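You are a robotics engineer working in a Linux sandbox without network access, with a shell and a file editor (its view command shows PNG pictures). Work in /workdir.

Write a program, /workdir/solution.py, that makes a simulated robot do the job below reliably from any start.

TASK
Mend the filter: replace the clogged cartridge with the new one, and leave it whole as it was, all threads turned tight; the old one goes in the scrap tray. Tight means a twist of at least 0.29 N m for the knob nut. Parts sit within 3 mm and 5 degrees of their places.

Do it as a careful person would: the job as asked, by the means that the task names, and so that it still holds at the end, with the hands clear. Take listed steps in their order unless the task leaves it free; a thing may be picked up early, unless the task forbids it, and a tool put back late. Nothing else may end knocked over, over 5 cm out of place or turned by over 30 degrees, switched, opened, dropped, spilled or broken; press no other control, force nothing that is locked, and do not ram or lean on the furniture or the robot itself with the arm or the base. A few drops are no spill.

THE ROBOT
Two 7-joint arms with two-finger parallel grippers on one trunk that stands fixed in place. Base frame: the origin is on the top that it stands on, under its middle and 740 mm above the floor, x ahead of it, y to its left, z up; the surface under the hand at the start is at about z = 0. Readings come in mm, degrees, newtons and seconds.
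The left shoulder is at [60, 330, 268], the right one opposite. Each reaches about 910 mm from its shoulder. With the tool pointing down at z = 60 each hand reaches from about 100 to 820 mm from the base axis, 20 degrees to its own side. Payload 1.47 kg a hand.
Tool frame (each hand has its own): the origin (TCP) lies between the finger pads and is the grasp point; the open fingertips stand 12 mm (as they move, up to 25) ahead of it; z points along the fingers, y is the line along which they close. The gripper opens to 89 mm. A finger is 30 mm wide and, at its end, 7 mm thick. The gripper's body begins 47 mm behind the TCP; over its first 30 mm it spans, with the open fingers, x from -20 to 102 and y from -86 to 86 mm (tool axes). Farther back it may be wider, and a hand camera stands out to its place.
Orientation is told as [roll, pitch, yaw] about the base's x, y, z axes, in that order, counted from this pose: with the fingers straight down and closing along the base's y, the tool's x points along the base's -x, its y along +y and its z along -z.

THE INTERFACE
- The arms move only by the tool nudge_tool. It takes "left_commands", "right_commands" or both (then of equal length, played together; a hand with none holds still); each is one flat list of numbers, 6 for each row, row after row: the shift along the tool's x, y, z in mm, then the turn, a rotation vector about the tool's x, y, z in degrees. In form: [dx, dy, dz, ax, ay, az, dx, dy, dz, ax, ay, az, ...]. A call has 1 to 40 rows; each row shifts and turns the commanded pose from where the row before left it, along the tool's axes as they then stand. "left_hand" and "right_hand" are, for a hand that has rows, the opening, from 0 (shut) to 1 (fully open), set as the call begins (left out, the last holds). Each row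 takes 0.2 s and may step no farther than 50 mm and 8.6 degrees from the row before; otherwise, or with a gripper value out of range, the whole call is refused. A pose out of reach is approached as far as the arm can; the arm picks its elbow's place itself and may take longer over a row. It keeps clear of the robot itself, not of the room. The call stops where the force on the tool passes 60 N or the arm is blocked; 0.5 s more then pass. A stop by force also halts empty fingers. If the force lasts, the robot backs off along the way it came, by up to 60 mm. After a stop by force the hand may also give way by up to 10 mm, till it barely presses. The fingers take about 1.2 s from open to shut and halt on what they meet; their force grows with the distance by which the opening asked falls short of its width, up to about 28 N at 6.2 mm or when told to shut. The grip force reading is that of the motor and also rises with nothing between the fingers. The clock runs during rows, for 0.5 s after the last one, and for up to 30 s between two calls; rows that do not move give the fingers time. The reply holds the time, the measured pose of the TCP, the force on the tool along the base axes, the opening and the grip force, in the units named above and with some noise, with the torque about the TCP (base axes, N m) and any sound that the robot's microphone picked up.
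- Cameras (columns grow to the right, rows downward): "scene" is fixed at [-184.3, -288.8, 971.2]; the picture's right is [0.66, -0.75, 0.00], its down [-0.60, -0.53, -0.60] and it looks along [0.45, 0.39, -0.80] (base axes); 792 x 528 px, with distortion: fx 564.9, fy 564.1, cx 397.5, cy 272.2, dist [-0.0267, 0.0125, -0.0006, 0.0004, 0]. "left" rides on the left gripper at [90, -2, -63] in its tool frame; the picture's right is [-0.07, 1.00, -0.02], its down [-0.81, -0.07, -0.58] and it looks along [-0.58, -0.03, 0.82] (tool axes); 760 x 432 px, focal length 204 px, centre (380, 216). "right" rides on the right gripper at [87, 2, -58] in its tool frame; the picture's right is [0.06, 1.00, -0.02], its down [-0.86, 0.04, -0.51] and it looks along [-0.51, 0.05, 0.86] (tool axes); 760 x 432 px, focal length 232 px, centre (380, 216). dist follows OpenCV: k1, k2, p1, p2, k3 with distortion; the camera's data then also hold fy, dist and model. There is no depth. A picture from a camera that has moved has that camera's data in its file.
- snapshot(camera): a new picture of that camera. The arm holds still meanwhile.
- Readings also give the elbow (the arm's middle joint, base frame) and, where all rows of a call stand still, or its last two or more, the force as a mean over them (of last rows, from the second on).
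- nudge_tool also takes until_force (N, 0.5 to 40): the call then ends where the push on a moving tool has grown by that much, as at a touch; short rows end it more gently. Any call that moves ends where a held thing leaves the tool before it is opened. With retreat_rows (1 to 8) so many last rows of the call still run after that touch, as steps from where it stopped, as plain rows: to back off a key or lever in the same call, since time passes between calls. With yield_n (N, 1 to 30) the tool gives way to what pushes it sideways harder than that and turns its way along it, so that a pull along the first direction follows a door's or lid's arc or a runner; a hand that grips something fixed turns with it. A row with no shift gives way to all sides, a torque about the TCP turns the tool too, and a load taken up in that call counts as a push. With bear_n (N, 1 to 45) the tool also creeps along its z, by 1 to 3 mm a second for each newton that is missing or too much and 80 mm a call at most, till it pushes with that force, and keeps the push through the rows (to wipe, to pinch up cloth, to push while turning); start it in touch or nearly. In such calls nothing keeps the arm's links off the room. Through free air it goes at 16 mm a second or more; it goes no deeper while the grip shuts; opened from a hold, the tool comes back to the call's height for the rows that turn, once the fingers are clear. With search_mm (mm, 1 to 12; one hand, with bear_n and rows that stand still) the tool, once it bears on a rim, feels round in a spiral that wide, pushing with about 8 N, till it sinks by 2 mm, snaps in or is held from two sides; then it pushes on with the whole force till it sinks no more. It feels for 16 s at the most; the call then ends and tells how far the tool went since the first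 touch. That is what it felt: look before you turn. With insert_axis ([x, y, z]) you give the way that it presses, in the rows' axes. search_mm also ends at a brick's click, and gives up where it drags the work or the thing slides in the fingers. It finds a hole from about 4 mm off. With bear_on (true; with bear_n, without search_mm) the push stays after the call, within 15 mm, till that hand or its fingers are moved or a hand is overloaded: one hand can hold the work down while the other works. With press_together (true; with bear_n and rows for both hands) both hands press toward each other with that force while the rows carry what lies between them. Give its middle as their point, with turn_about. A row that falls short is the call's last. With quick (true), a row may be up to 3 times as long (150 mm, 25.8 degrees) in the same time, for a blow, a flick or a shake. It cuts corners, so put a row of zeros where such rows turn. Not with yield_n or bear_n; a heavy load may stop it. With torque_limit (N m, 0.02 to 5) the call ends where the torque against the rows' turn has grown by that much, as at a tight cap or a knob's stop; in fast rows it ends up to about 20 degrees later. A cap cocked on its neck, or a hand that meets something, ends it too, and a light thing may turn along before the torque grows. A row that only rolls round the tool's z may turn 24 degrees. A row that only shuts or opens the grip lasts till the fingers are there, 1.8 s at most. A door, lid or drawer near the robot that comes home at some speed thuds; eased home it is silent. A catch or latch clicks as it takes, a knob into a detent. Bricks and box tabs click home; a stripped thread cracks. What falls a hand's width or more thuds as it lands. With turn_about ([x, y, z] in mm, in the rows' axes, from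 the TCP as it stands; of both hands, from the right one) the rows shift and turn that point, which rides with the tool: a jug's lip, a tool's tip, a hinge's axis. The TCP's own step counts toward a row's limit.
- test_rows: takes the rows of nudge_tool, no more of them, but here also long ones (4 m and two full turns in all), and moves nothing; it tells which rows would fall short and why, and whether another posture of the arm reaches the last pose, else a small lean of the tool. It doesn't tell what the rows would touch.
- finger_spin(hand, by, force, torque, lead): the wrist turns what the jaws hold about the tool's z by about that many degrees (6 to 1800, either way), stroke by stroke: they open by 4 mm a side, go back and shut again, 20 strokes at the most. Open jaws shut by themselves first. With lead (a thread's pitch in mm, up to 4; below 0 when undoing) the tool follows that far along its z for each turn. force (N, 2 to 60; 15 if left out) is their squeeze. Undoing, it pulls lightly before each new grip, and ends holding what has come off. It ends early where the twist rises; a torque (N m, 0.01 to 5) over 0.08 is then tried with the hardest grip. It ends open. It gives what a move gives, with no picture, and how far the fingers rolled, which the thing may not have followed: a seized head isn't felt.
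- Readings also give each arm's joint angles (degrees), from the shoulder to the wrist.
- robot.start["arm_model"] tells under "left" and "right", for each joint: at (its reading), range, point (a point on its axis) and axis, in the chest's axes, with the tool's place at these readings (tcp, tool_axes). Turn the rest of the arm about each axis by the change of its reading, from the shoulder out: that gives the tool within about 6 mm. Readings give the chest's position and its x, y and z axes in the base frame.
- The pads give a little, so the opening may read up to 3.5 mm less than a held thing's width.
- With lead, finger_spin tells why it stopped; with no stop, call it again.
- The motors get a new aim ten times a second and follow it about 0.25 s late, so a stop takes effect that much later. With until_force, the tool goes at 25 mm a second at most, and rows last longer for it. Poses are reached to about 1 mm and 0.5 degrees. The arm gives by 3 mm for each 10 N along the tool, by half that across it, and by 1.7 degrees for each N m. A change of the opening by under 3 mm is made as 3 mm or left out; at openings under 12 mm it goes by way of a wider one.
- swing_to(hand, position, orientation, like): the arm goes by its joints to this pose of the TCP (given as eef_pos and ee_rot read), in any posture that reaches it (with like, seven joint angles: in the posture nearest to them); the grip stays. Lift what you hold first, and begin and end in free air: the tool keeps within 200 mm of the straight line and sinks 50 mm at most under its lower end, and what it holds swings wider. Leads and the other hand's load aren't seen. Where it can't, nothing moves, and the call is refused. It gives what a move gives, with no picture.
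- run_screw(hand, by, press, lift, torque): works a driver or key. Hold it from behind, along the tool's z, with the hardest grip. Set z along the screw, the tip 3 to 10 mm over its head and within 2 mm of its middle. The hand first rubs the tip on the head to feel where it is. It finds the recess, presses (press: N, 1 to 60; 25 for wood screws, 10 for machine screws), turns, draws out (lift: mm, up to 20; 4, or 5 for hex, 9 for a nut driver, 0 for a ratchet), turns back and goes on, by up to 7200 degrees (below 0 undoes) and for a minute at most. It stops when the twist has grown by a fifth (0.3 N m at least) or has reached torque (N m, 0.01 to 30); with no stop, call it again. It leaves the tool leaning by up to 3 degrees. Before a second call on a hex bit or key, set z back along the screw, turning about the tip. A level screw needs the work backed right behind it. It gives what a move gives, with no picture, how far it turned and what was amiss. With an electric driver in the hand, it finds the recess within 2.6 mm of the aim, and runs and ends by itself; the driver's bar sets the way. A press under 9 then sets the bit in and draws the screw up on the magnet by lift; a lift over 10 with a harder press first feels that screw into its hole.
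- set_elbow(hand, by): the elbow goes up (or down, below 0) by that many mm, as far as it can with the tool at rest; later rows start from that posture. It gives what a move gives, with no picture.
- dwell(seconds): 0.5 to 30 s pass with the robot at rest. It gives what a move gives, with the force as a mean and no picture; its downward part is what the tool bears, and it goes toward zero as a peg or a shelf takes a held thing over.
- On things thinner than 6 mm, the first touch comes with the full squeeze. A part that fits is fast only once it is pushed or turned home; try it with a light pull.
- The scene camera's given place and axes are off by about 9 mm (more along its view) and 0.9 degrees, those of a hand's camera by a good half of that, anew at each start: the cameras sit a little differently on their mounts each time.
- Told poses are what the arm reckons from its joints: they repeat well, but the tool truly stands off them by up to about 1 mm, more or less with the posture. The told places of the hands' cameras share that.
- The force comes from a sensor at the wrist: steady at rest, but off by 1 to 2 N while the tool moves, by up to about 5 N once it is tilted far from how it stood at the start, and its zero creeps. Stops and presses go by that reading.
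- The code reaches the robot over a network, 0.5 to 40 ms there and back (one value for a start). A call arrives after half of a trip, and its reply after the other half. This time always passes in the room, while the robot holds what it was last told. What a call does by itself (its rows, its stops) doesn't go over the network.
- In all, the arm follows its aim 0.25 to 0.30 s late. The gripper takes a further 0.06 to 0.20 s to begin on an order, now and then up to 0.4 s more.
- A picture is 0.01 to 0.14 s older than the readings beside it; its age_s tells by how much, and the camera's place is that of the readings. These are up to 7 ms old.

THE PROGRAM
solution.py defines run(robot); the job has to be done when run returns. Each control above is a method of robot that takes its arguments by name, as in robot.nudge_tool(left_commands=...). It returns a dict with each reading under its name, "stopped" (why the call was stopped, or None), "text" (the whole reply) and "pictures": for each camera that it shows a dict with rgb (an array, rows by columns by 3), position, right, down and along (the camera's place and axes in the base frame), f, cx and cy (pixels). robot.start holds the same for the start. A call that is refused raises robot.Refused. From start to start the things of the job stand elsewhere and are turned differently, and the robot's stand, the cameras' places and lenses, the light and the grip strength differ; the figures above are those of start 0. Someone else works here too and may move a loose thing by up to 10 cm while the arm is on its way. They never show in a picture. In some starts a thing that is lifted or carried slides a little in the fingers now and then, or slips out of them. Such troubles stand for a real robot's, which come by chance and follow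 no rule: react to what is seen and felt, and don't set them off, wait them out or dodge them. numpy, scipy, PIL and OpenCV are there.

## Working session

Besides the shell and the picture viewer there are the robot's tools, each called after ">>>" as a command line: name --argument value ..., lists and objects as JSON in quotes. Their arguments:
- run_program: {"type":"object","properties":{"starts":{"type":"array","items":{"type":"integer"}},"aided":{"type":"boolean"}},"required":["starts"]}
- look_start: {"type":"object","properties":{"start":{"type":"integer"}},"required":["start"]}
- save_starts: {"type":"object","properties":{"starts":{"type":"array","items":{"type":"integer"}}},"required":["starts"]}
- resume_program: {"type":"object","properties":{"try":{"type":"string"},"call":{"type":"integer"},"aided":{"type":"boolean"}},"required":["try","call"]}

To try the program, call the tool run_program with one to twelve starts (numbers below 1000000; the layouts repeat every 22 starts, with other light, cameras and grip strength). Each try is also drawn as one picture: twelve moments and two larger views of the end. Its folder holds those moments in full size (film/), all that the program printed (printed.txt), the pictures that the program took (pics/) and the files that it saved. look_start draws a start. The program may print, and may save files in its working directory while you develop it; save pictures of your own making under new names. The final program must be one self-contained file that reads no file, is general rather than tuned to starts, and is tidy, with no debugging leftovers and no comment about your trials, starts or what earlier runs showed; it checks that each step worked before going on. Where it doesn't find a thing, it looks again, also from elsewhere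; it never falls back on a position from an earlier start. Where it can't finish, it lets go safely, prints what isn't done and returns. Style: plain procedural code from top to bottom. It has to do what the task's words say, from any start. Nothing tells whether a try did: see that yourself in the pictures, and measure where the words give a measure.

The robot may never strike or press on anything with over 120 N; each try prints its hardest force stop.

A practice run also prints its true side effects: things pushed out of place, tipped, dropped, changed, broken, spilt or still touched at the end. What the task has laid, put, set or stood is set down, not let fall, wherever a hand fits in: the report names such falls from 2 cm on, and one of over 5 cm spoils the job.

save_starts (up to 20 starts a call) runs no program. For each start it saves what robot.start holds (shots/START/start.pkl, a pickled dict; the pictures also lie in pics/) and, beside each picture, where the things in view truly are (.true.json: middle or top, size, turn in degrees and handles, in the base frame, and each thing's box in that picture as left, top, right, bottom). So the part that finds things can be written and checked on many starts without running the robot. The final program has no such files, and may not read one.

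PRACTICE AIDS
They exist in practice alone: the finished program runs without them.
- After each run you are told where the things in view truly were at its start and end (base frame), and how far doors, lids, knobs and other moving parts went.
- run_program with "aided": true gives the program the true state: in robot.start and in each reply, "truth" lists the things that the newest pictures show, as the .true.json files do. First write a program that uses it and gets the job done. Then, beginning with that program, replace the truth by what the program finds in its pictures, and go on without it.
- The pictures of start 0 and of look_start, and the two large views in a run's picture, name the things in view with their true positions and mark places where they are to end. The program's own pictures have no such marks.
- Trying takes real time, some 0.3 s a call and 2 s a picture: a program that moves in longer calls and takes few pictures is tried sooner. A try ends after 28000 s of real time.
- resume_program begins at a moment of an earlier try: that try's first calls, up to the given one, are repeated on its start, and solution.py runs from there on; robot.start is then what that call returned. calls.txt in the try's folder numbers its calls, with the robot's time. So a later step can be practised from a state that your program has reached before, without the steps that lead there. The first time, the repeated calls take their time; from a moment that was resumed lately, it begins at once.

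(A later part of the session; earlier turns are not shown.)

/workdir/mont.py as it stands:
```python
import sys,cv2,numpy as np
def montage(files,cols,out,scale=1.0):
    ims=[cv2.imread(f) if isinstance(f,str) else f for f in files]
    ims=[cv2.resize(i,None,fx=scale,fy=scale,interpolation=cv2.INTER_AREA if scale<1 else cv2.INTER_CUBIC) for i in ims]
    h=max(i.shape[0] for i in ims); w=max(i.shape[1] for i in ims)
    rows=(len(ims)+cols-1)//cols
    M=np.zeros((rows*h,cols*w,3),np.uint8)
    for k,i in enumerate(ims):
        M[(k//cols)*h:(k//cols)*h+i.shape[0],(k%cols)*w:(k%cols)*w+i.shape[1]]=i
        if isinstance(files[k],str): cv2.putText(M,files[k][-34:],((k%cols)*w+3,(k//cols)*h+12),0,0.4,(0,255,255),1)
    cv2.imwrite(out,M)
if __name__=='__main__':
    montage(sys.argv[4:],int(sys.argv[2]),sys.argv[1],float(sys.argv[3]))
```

View /workdir/view/a.png

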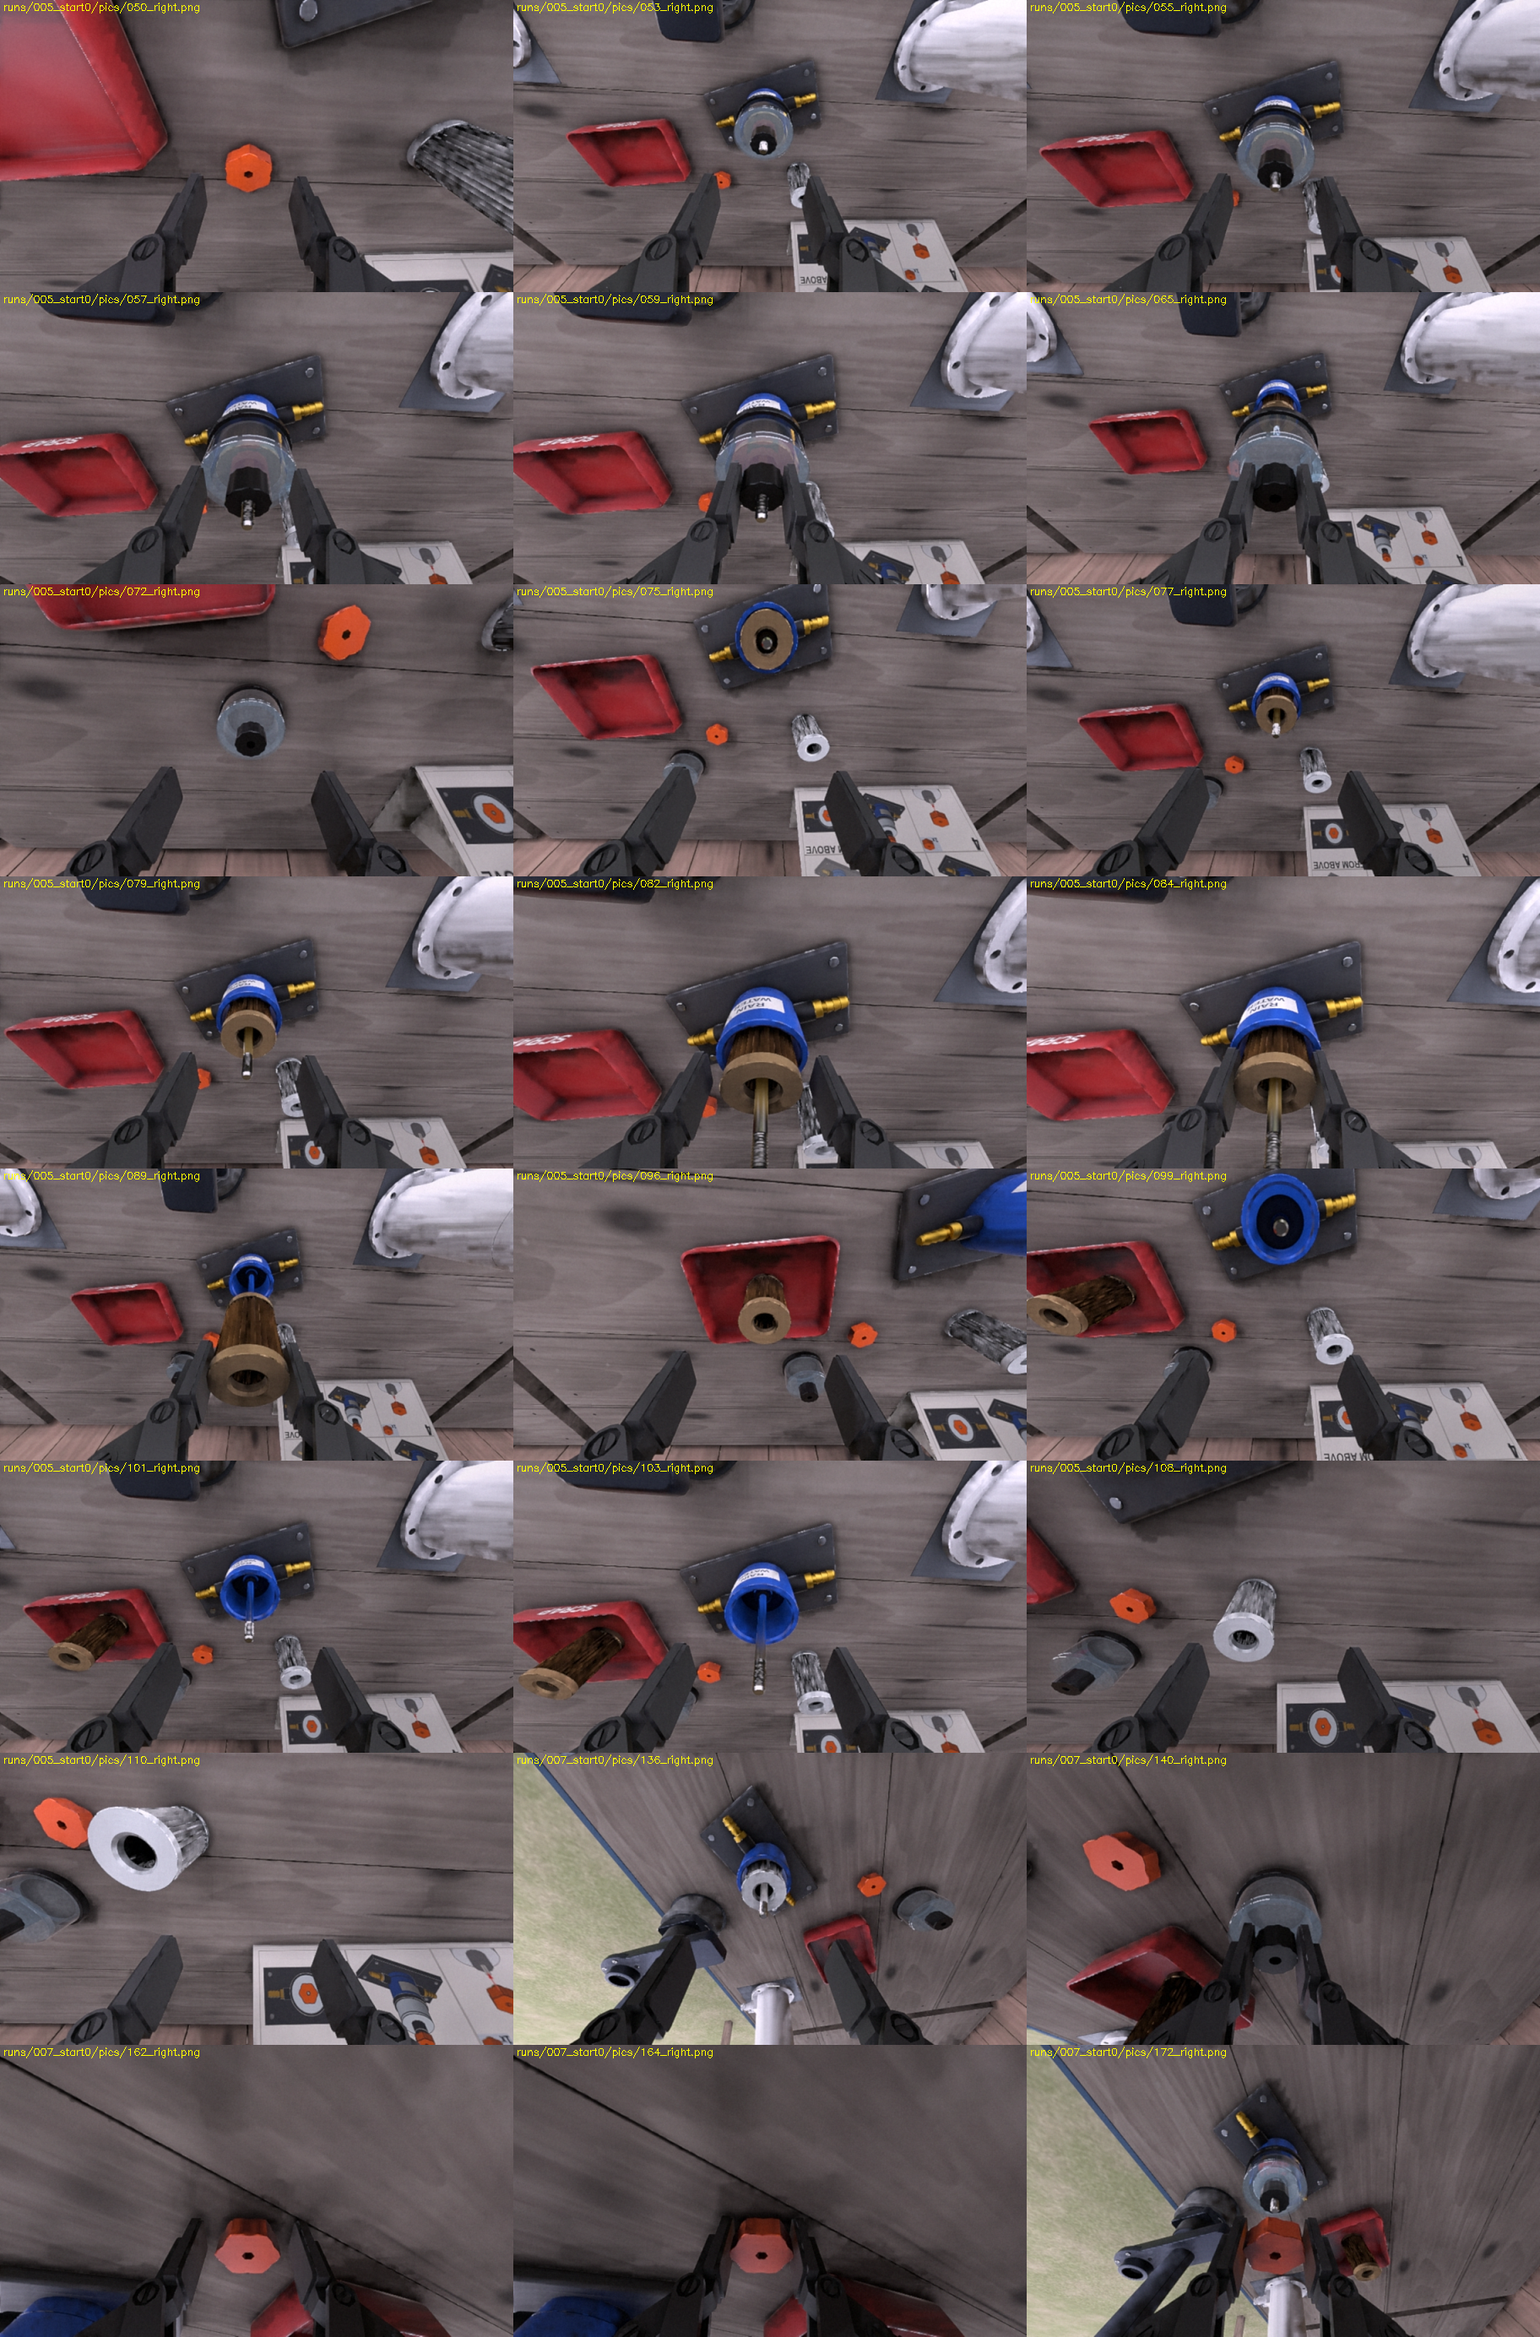

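```bash
cd /workdir && cat dev/e6.py | head -40; cut -c1-170 runs/008_start0/printed.txt | tail -42; grep -h -A3 "spin" runs/00[345]_start0/printed.txt | cut -c1-260 | head -24
```

```text
import time
def run(robot):
    S['robot']=robot; S['r']=robot.start
    h='right'
    Z=[0]*6
    nudge(h,[[0,0,-6,0,0,0]]); brief(h,'up')
    for k in range(2): nudge(h,[Z]); brief(h,'still')
    for d in (0.3,0.3,-0.3,-0.3,-0.3,10,-10):
        nudge(h,[[d,0,0,0,0,0]]); brief(h,'x%g'%d)
    for k in range(2): nudge(h,[Z]); brief(h,'still')
    nudge(h,[[0,0,1.5,0,0,0]]*8,until_force=3); brief(h,'touch')
    nudge(h,[Z]*3,bear_n=5,search_mm=5); brief(h,'search'); show(['knob nut','filter housing'],S['r'])
    nudge(h,[Z]*3); brief(h,'still')
    print(S['r'][h+'_joint angles'])
    for k in range(9):
        n=6 if k==0 else 10
        r=nudge(h,[[0,0,1.25*24/360,0,0,23.9]]*n,torque_limit=0.15); brief(h,'turn'); show(['knob nut'],S['r'])
        if r['stopped']: break
        nudge(h,[Z],grip=52)
        nudge(h,[[0,0,0,0,0,-23.9]]*10); 
        nudge(h,[Z],grip=0); brief(h,'grip')
    for k in range(14):
        nudge(h,[[0,0,0,0,0,2]]*2+[Z]*2); brief(h,'tight'); show(['knob nut','filter housing'],S['r'])
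        if abs(S['r'][h+'_wrist_torque'][2])>1.2: break
tight t 428.2 [161.3, 66.8, 158.7] [0.0, -0.1, -131.5] F [0.0, -0.4, 0.6] T [-0.19, -0.31, 0.17] open 40.5 27.7 stop 
   TRUE knob nut [161.0, 66.0, 146.0] -52.0 0 [135.0, 157.0]
   TRUE filter housing [161.0, 66.0, 74.0] -71.0 0 [0.0, 148.0]
tight t 429.5 [161.3, 66.8, 158.7] [0.0, 0.0, -135.3] F [0.8, -0.2, 0.1] T [0.22, 0.25, 0.39] open 40.5 28.0 stop 
   TRUE knob nut [161.0, 66.0, 146.0] -55.0 0 [135.0, 157.0]
   TRUE filter housing [161.0, 66.0, 74.0] -71.0 0 [0.0, 148.0]
tight t 430.9 [161.5, 66.9, 158.8] [0.0, 0.0, -139.3] F [0.8, -0.2, -0.2] T [0.15, 0.22, 0.39] open 40.5 27.7 stop 
   TRUE knob nut [161.0, 66.0, 146.0] -58.0 0 [135.0, 157.0]
   TRUE filter housing [161.0, 66.0, 74.0] -71.0 0 [0.0, 148.0]
tight t 432.2 [161.2, 66.6, 158.8] [0.0, 0.1, -143.3] F [0.0, -0.2, 0.5] T [-0.02, 0.06, 0.55] open 40.5 28.0 stop 
   TRUE knob nut [161.0, 66.0, 146.0] -60.0 0 [135.0, 157.0]
   TRUE filter housing [161.0, 66.0, 74.0] -71.0 0 [0.0, 148.0]
tight t 433.6 [161.4, 66.7, 158.8] [0.0, -0.2, -147.1] F [0.7, -0.3, 0.0] T [0.17, 0.18, 0.57] open 40.5 27.5 stop 
   TRUE knob nut [161.0, 66.0, 146.0] -61.0 0 [135.0, 157.0]
   TRUE filter housing [161.0, 66.0, 74.0] -71.0 0 [0.0, 148.0]
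tight t 434.9 [161.5, 66.7, 158.7] [0.0, -0.1, -151.2] F [0.7, -0.4, 0.3] T [-0.01, 0.06, 0.51] open 40.7 27.6 stop 
   TRUE knob nut [161.0, 66.0, 146.0] -61.0 0 [135.0, 157.0]
   TRUE filter housing [161.0, 66.0, 74.0] -71.0 0 [0.0, 148.0]
tight t 436.2 [161.5, 66.6, 158.7] [0.0, 0.0, -155.5] F [0.3, -1.1, 1.1] T [-0.22, -0.21, 0.19] open 40.5 28.0 stop 
   TRUE knob nut [161.0, 66.0, 146.0] -62.0 0 [135.0, 157.0]
   TRUE filter housing [161.0, 66.0, 74.0] -71.0 0 [0.0, 148.0]
tight t 437.6 [161.6, 66.6, 158.7] [0.0, 0.0, -159.2] F [0.2, -0.8, 0.9] T [-0.15, -0.15, 0.33] open 40.5 27.4 stop 
   TRUE knob nut [161.0, 66.0, 146.0] -62.0 0 [135.0, 157.0]
   TRUE filter housing [161.0, 66.0, 74.0] -71.0 0 [0.0, 148.0]
tight t 438.9 [161.7, 66.6, 158.7] [0.0, 0.1, -162.9] F [0.7, -1.5, 0.7] T [0.15, -0.05, 0.38] open 40.5 27.5 stop 
   TRUE knob nut [161.0, 66.0, 146.0] -62.0 0 [135.0, 157.0]
   TRUE filter housing [161.0, 66.0, 74.0] -71.0 0 [0.0, 148.0]
tight t 440.3 [161.7, 66.5, 158.7] [0.0, 0.1, -167.3] F [0.4, -0.7, 0.4] T [-0.04, -0.11, 0.44] open 40.7 27.8 stop 
   TRUE knob nut [161.0, 66.0, 146.0] -63.0 0 [135.0, 157.0]
   TRUE filter housing [161.0, 66.0, 74.0] -71.0 0 [0.0, 148.0]
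tight t 441.6 [161.9, 66.5, 158.7] [0.1, 0.1, -171.3] F [2.1, -2.5, 1.0] T [-0.04, 0.0, 0.51] open 40.7 27.8 stop 
   TRUE knob nut [161.0, 66.0, 146.0] -65.0 0 [135.0, 157.0]
   TRUE filter housing [161.0, 66.0, 74.0] -71.0 0 [0.0, 148.0]
tight t 443.0 [161.3, 66.2, 158.8] [0.1, 0.2, -175.1] F [0.2, 0.4, 0.1] T [0.08, 0.05, 0.33] open 40.5 27.6 stop 
   TRUE knob nut [161.0, 66.0, 146.0] -65.0 0 [135.0, 157.0]
   TRUE filter housing [161.0, 66.0, 74.0] -71.0 0 [0.0, 148.0]
tight t 444.3 [161.4, 66.2, 158.8] [0.0, 0.2, -179.0] F [0.1, -1.2, 1.3] T [-0.22, -0.02, 0.55] open 40.5 27.1 stop 
   TRUE knob nut [161.0, 66.0, 146.0] -66.0 0 [135.0, 157.0]
   TRUE filter housing [161.0, 66.0, 74.0] -71.0 0 [0.0, 148.0]
tight t 445.7 [161.3, 66.2, 158.8] [0.1, 0.0, 176.7] F [0.5, 1.1, 0.1] T [-0.18, 0.07, 0.54] open 40.5 28.1 stop 
   TRUE knob nut [161.0, 66.0, 146.0] -66.0 0 [135.0, 157.0]
   TRUE filter housing [161.0, 66.0, 74.0] -71.0 0 [0.0, 148.0]
spin t 26.4 pos [163.6, 69.1, 150.1] rot [-0.1, 0.2, 13.1] F [0.1, -0.1, 0.2] T [0.01, 0.03, 0.0] open 60.1 0.0 q [54.1, -5.0, 21.0, 135.8, 2.6, 49.1, -119.6] stop None
      | fingers rolled: -180.0
      | strokes: 2
   TRUE knob nut {'centre': [163.0, 69.0, 147.0], 'size': [41.0, 41.0, 22.0], 'yaw': -107.0, 'tilt': 0, 'foot_top_z': [136.0, 158.0]}
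--
spin t 46.2 pos [163.1, 68.9, 150.8] rot [-0.2, 0.0, 13.2] F [0.1, 0.1, 0.0] T [-0.02, 0.02, 0.0] open 60.1 0.0 q [51.9, -5.3, 23.4, 135.9, 2.6, 49.1, -119.7] stop None
      | fingers rolled: -180.0
      | strokes: 2
   TRUE knob nut {'centre': [163.0, 69.0, 147.0], 'size': [41.0, 41.0, 22.0], 'yaw': 73.0, 'tilt': 0, 'foot_top_z': [136.0, 158.0]}
--
spin t 66.3 pos [163.7, 69.0, 151.8] rot [0.2, -0.2, 13.1] F [0.1, 0.1, 0.0] T [-0.04, 0.02, -0.01] open 60.1 0.0 q [50.4, -5.7, 24.8, 136.2, 3.1, 48.8, -120.0] stop None
      | fingers rolled: -180.0
      | strokes: 2
   TRUE knob nut {'centre': [163.0, 69.0, 148.0], 'size': [41.0, 41.0, 22.0], 'yaw': -107.0, 'tilt': 0, 'foot_top_z': [137.0, 159.0]}
--
spin t 100.4 pos [163.2, 68.9, 152.8] rot [0.2, 0.3, 12.9] F [0.2, 0.2, 0.1] T [-0.04, 0.03, -0.01] open 60.1 0.0 q [48.6, -5.8, 26.4, 135.9, 3.8, 49.3, -120.5] stop None
      | fingers rolled: -360.0
      | strokes: 3
46.593300342559814
--
spin t 134.4 pos [164.2, 69.3, 154.5] rot [-0.8, 0.7, 13.0] F [0.0, 0.2, 0.0] T [-0.03, -0.01, -0.02] open 60.5 0.1 q [47.4, -5.1, 27.6, 134.6, 3.3, 51.0, -120.3] stop None
      | fingers rolled: -360.0
      | strokes: 3
43.742974281311035
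```

```bash
mkdir -p /workdir/dev && cd /workdir && cat > dev/p1.py <<'EOF'
import numpy as np,cv2,pickle,glob,sys
sys.path.insert(0,'/workdir')
from mont import montage
from scipy.optimize import least_squares
from scipy.spatial.transform import Rotation
def project(pic,pts,fix=np.zeros(6)):
    A=np.array([pic['right'],pic['down'],pic['along']])
    q=((np.asarray(pts)-pic['position'])@A.T-fix[:3])@Rotation.from_rotvec(fix[3:],degrees=True).as_matrix()
    return q[...,:2]/np.maximum(q[...,2:],1e-3)*pic['f']+[pic['cx'],pic['cy']]
def sample(pic,pts):
    uv=project(pic,pts).astype(np.float32)
    return cv2.remap(pic['rgb'].astype(np.float32),uv[...,0],uv[...,1],cv2.INTER_LINEAR)
def plane(c,half,step):
    t=np.arange(-half,half+step/2,step)
    return np.stack(np.broadcast_arrays(c[0]+t[:,None],c[1]+t[None,:],c[2]),-1)
def load():
    D={}
    for f in sorted(glob.glob('/workdir/runs/009_start*/shots.pkl')):
        sh=pickle.load(open(f,'rb')); T={}
        for s in sh:
            t=s['truth']; t=t['things'] if isinstance(t,dict) else t
            for o in t: T.setdefault(o['name'],o)
        D[int(f.split('start')[1].split('/')[0])]=(sh,T)
    return D
if __name__=='__main__':
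    D=load(); ims=[]
    for k,(sh,T) in D.items():
        kn=T['knob nut']; c=np.array([*kn['centre'][:2],kn['foot_top_z'][1]])
        for s in sh: ims.append(sample(s['pic'],plane(c,32,.5)).astype(np.uint8)[...,::-1].copy())
        ca=T['new cartridge']; c2=np.array([*ca['centre'][:2],ca['foot_top_z'][1]])
        for s in sh[:4]: ims.append(sample(s['pic'],plane(c2,40,.625)).astype(np.uint8)[...,::-1].copy())
        p=sh[3]['pic']; a=sample(p,plane(c+[10,0,0],2,1)).mean((0,1))
        tr=np.median(sample(sh[0]['pic'],plane(np.array(T['scrap tray']['centre']),40,2)).reshape(-1,3),0)
        tb=np.median(sample(sh[0]['pic'],plane(np.array([350,-300,0]),200,5)).reshape(-1,3),0)
        w=sample(sh[1]['pic'],plane(c2+[19,0,0],2,1)).mean((0,1))
        print(k,'knob',a.round(),'tray',tr.round(),'table',tb.round(),'white',w.round(),kn['size'],ca['size'])
    print(p.keys())
    montage(ims,12,'/workdir/view/a.png')
EOF
python3 dev/p1.py
```

```text
1 knob [95. 51. 20.] tray [89. 28. 28.] table [74. 67. 60.] white [157. 160. 159.] [41.0, 41.0, 22.0] [51.0, 51.0, 82.0]
10 knob [152.  80.  27.] tray [164.  65.  40.] table [138. 122. 108.] white [224. 226. 226.] [42.0, 42.0, 23.0] [52.0, 52.0, 84.0]
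14 knob [125.  48.   0.] tray [126.  28.  24.] table [92. 71. 73.] white [185. 172. 184.] [45.0, 45.0, 24.0] [55.0, 55.0, 90.0]
15 knob [96. 48. 19.] tray [92. 27. 39.] table [92. 79. 83.] white [126. 124. 138.] [44.0, 44.0, 24.0] [54.0, 54.0, 89.0]
16 knob [101.  49.   9.] tray [107.  24.  36.] table [96. 89. 80.] white [11. 12. 12.] [44.0, 44.0, 24.0] [54.0, 54.0, 87.0]
17 knob [148.  68.  27.] tray [136.  31.  15.] table [119. 105.  77.] white [160. 158. 150.] [41.0, 41.0, 22.0] [50.0, 50.0, 82.0]
18 knob [154.  66.  30.] tray [112.  40.  26.] table [109.  90.  73.] white [174. 166. 154.] [42.0, 42.0, 23.0] [51.0, 51.0, 83.0]
19 knob [152.  72.  21.] tray [140.  48.  29.] table [100.  92.  89.] white [168. 176. 182.] [43.0, 43.0, 23.0] [53.0, 53.0, 86.0]
20 knob [133.  65.  35.] tray [116.  31.  40.] table [92. 83. 87.] white [199. 199. 228.] [44.0, 44.0, 24.0] [54.0, 54.0, 88.0]
3 knob [164.  66.  15.] tray [153.  42.  55.] table [138. 110. 102.] white [239. 216. 229.] [41.0, 41.0, 22.0] [51.0, 51.0, 82.0]
6 knob [128.  46.   2.] tray [123.  27.  35.] table [88. 69. 59.] white [163. 155. 155.] [42.0, 42.0, 23.0] [51.0, 51.0, 84.0]
7 knob [108.  41.  26.] tray [117.  24.  19.] table [79. 66. 57.] white [54. 47. 40.] [44.0, 44.0, 24.0] [53.0, 53.0, 87.0]
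dict_keys(['position', 'right', 'down', 'along', 'f', 'cx', 'cy', 'age_s', 'rgb'])
```

View /workdir/view/a.png

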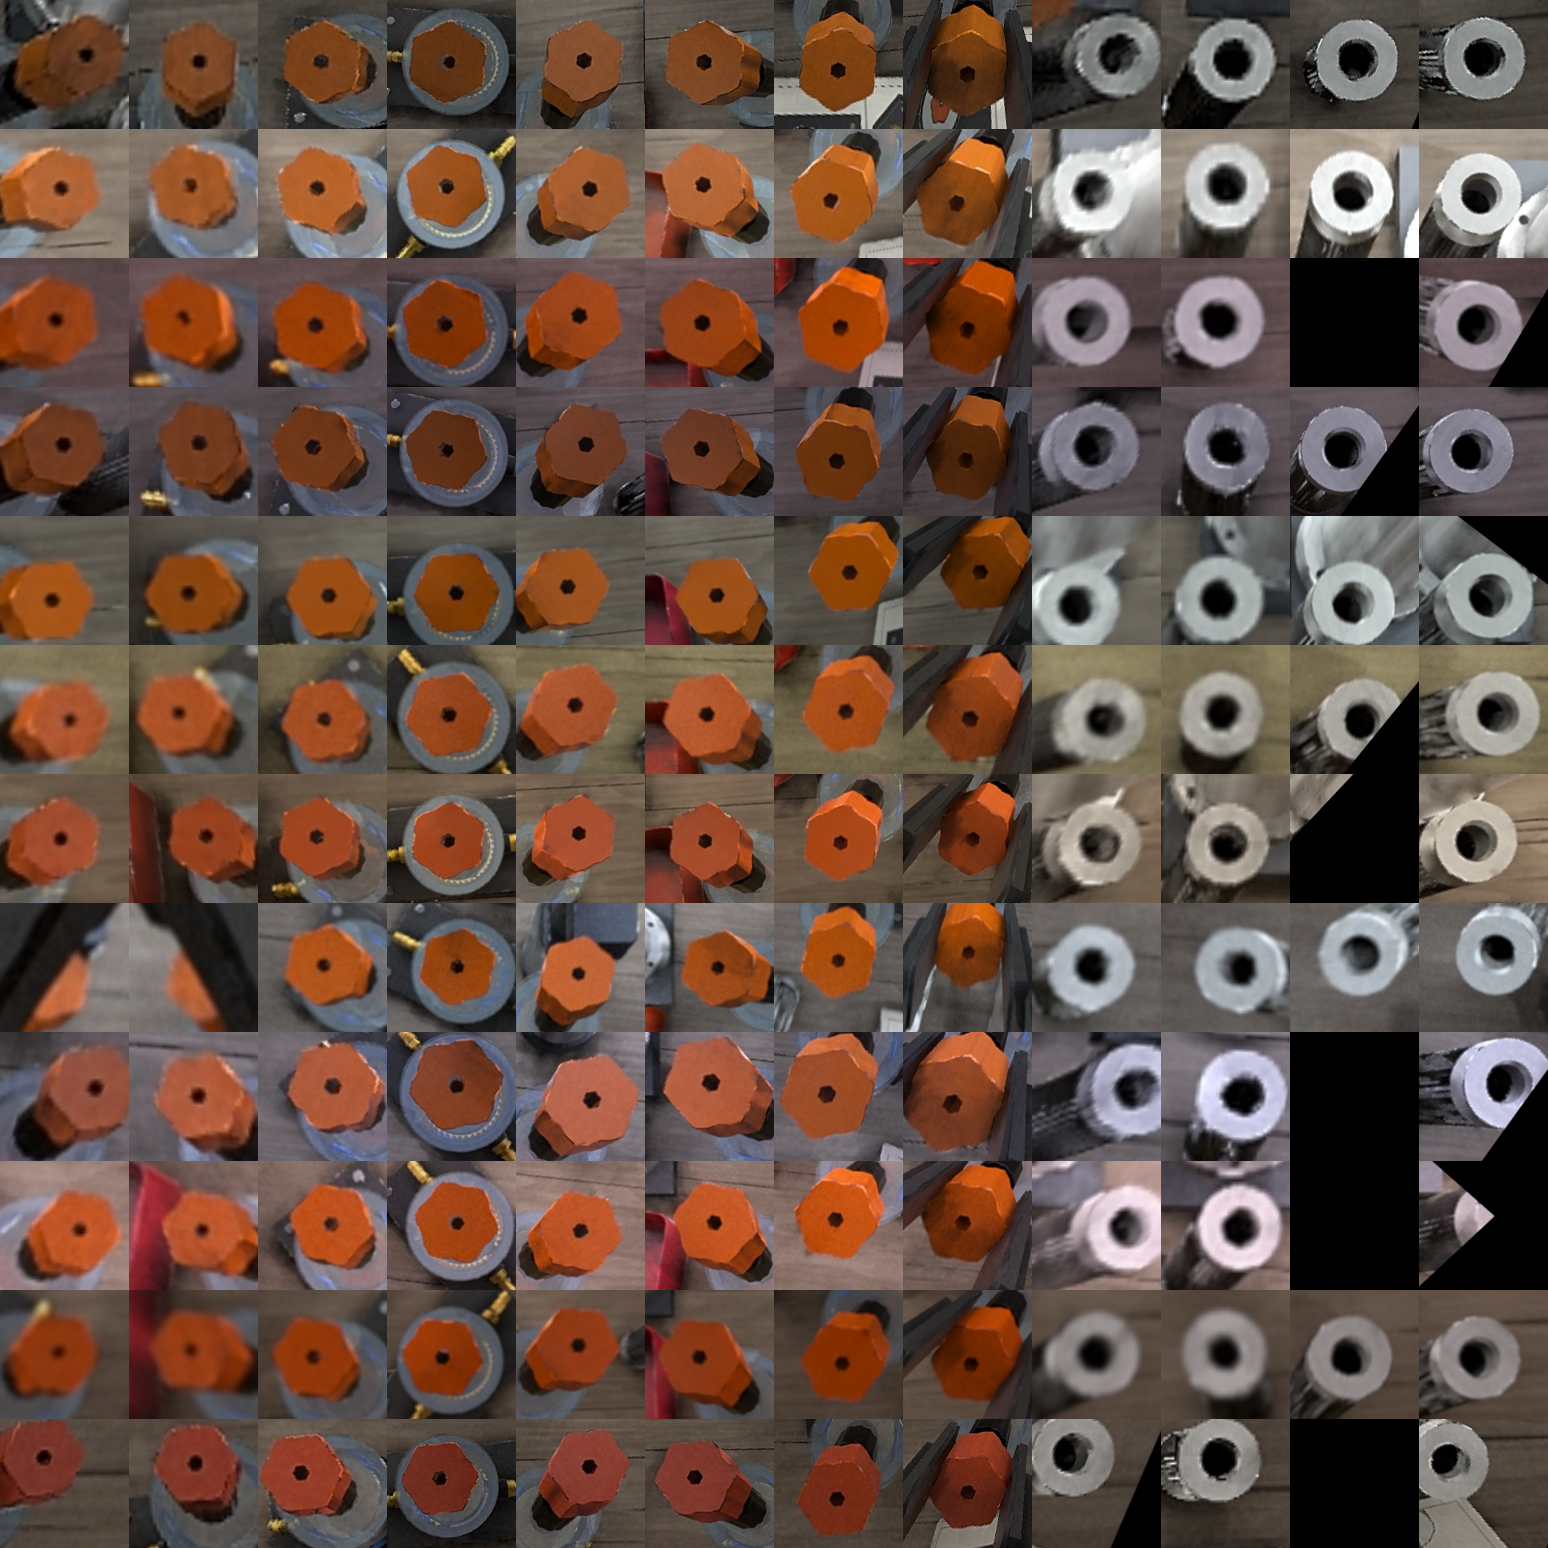

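```bash
cd /workdir && cat > dev/p2.py <<'EOF'
from p1 import *
from scipy import ndimage
def redness(c): return (c[...,0]-c[...,1:].max(-1))/(c[...,0]+20)
def around(img,r,n=12):
    h,w=img.shape
    return np.array([cv2.warpAffine(img,np.float32([[1,0,r*np.cos(a)],[0,1,r*np.sin(a)]]),(w,h),borderMode=cv2.BORDER_REPLICATE) for a in np.arange(n)*2*np.pi/n])
def nut_score(rgb,step):
    red=np.log(rgb[...,0]+10)
    return np.minimum(around(redness(rgb),12/step).min(0)*4-.8,around(red,9/step).min(0)-around(red,1.5/step).mean(0))
def ring_score(rgb,step):
    L=np.log(rgb.min(-1)+10)
    band=around(L,19/step,16).min(0)
    return np.minimum(2*(band-np.median(around(L,33/step,16),0)),band-around(L,6/step).mean(0))
def outline(pic,c,r,feat,reach):
    c=np.array(c,float)
    a=np.arange(48)*np.pi/24; d=np.c_[np.cos(a),np.sin(a),0*a]
    for it in range(2):
        t=np.arange(r-reach,r+reach,.1)
        pr=feat(sample(pic,c+d[:,None]*t[:,None]))
        g=-ndimage.gaussian_filter1d(pr,5,axis=1,order=1,mode='nearest')
        p=c[:2]+d[:,:2]*t[g.argmax(1),None]
        s=least_squares(lambda v:np.linalg.norm(p-v[:2],axis=1)-v[2],[*c[:2],r],loss='cauchy',f_scale=.5)
        c[:2]=s.x[:2]
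    return c,s.x[2],np.mean(np.abs(s.fun)<.7)
def best(pic,c,half,step,fn):
    g=plane(c,half,step); sc=fn(sample(pic,g),step); i=np.unravel_index(sc.argmax(),sc.shape)
    return g[i],sc[i],g,sc
if __name__=='__main__':
  D=load(); np.set_printoptions(precision=2,suppress=True,linewidth=200)
  for k,(sh,T) in D.items():
    kn=T['knob nut']; c=np.array([*kn['centre'][:2],kn['foot_top_z'][1]])
    uv=[];sc=[];rr=[]
    for s in sh[2:]:
        b,v,_,_=best(s['pic'],c,40,1,nut_score)
        b,r,q=outline(s['pic'],b,3.6,lambda x:-x[...,0],2.5)
        uv.append(project(s['pic'],b)); sc.append(v); rr.append(q)
    def ba(ix):
        def res(v): return np.r_[np.concatenate([project(sh[2+i]['pic'],v[6:],v[:6])-uv[i] for i in ix])/.4,v[:3]/4,v[3:6]/.4]
        return least_squares(res,np.r_[np.zeros(6),c])
    s=ba([0,1,2,3,4])
    held=project(sh[7]['pic'],s.x[6:],s.x[:6])-uv[5]
    print(k,'err',s.x[6:]-c,'fix',s.x[:6],'rms px %.2f'%(np.sqrt(np.mean(s.fun[:10]**2))*.4),'held',held,'min score %.2f q %.2f'%(min(sc),min(rr)))
  print(np.sqrt(np.diag(np.linalg.inv(s.jac.T@s.jac))))
  for k,(sh,T) in D.items():
    out=[]
    for name,z,fn in(('knob nut',160,nut_score),('new cartridge',82,ring_score)):
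      c=np.array(T[name]['centre'][:2])
      for s in sh[:2]:
        b,v,g,sc=best(s['pic'],[330,0,z],450,2,fn)
        near=np.linalg.norm(g[...,:2]-c,axis=-1)<35
        out.append('%.2f/%.2f'%(sc[near].max(),sc[~near].max()))
    print(k,*out)
EOF
cd dev && time python3 p2.py
```

```text
1 err [0.2  0.5  0.82] fix [ 0.11 -1.03  2.27  0.07  0.3   0.17] rms px 0.25 held [-0.87 -0.02] min score 0.56 q 0.81
10 err [ 0.06 -0.11 -0.62] fix [ 2.41 -3.58  1.97  0.06 -0.34 -0.25] rms px 0.15 held [ 0.93 -0.25] min score 0.72 q 0.96
14 err [-0.22 -0.39 -0.73] fix [-1.66 -1.8   1.28  0.05 -0.35 -0.18] rms px 0.11 held [ 0.77 -1.11] min score 0.89 q 0.88
15 err [0.34 0.28 1.95] fix [-0.99 -2.09 -5.05  0.31  0.06  0.1 ] rms px 0.18 held [ 0.39 -0.29] min score 0.73 q 0.85
16 err [ 0.96  0.07 -0.09] fix [-1.53  4.86  1.45 -0.31 -0.24 -0.13] rms px 0.27 held [-0.92  0.35] min score 0.84 q 1.00
17 err [-0.11  0.47 -0.56] fix [-2.82  0.62  7.45 -0.37 -0.18 -0.02] rms px 0.21 held [ 0.51 -2.68] min score 0.96 q 0.90
18 err [-0.05 -0.1   0.48] fix [-3.18 -0.68 -4.19  0.24  0.37  0.25] rms px 0.26 held [-0.54  1.13] min score 0.73 q 0.92
19 err [-0.28  0.12 -0.07] fix [ 1.08  1.49 -6.89  0.19  0.04  0.03] rms px 0.19 held [-0.17  1.1 ] min score 0.68 q 0.96
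20 err [-0.5   0.11  2.09] fix [ 4.15 -0.39  6.71 -0.33  0.53  0.23] rms px 0.39 held [-0.41 -0.66] min score 0.80 q 1.00
3 err [-0.35 -0.12  1.05] fix [ 1.9   1.74  3.72 -0.23  0.38  0.22] rms px 0.15 held [-0.36 -0.44] min score 0.69 q 0.98
6 err [ 0.17 -0.29 -0.45] fix [-4.51 -1.53  0.6   0.11  0.14  0.15] rms px 0.11 held [-0.22  0.1 ] min score 0.74 q 1.00
7 err [-0.9   0.5  -0.76] fix [-0.54 -8.03 -9.85  0.68 -0.    0.06] rms px 0.20 held [0.42 0.59] min score 0.90 q 1.00
[0.85 1.39 1.76 0.35 0.26 0.37 0.15 0.15 0.54]
1 0.58/0.14 0.66/0.22 1.47/0.09 2.27/0.26
10 0.75/0.18 0.61/0.10 0.89/0.04 1.27/0.28
14 0.94/0.17 0.56/0.21 1.50/0.02 1.48/0.39
15 0.81/0.07 0.83/0.15 0.97/0.02 0.82/0.09
16 0.91/0.17 0.95/0.19 1.19/0.01 1.86/0.14
17 0.64/0.27 0.69/0.09 1.02/0.04 1.20/0.06
18 0.80/0.37 0.80/0.16 1.23/0.19 1.55/0.35
19 -0.49/0.14 -0.61/0.21 1.28/0.02 1.23/0.17
20 0.77/0.33 0.89/0.12 1.35/0.04 1.39/0.31
3 0.77/0.18 0.75/0.13 0.85/0.11 1.88/0.01
6 0.44/0.23 0.45/0.17 1.40/0.14 1.50/0.16
7 1.09/0.17 1.16/0.19 1.45/0.06 1.77/0.18
real	0m3.667s
user	0m4.146s
sys	0m0.496s
```

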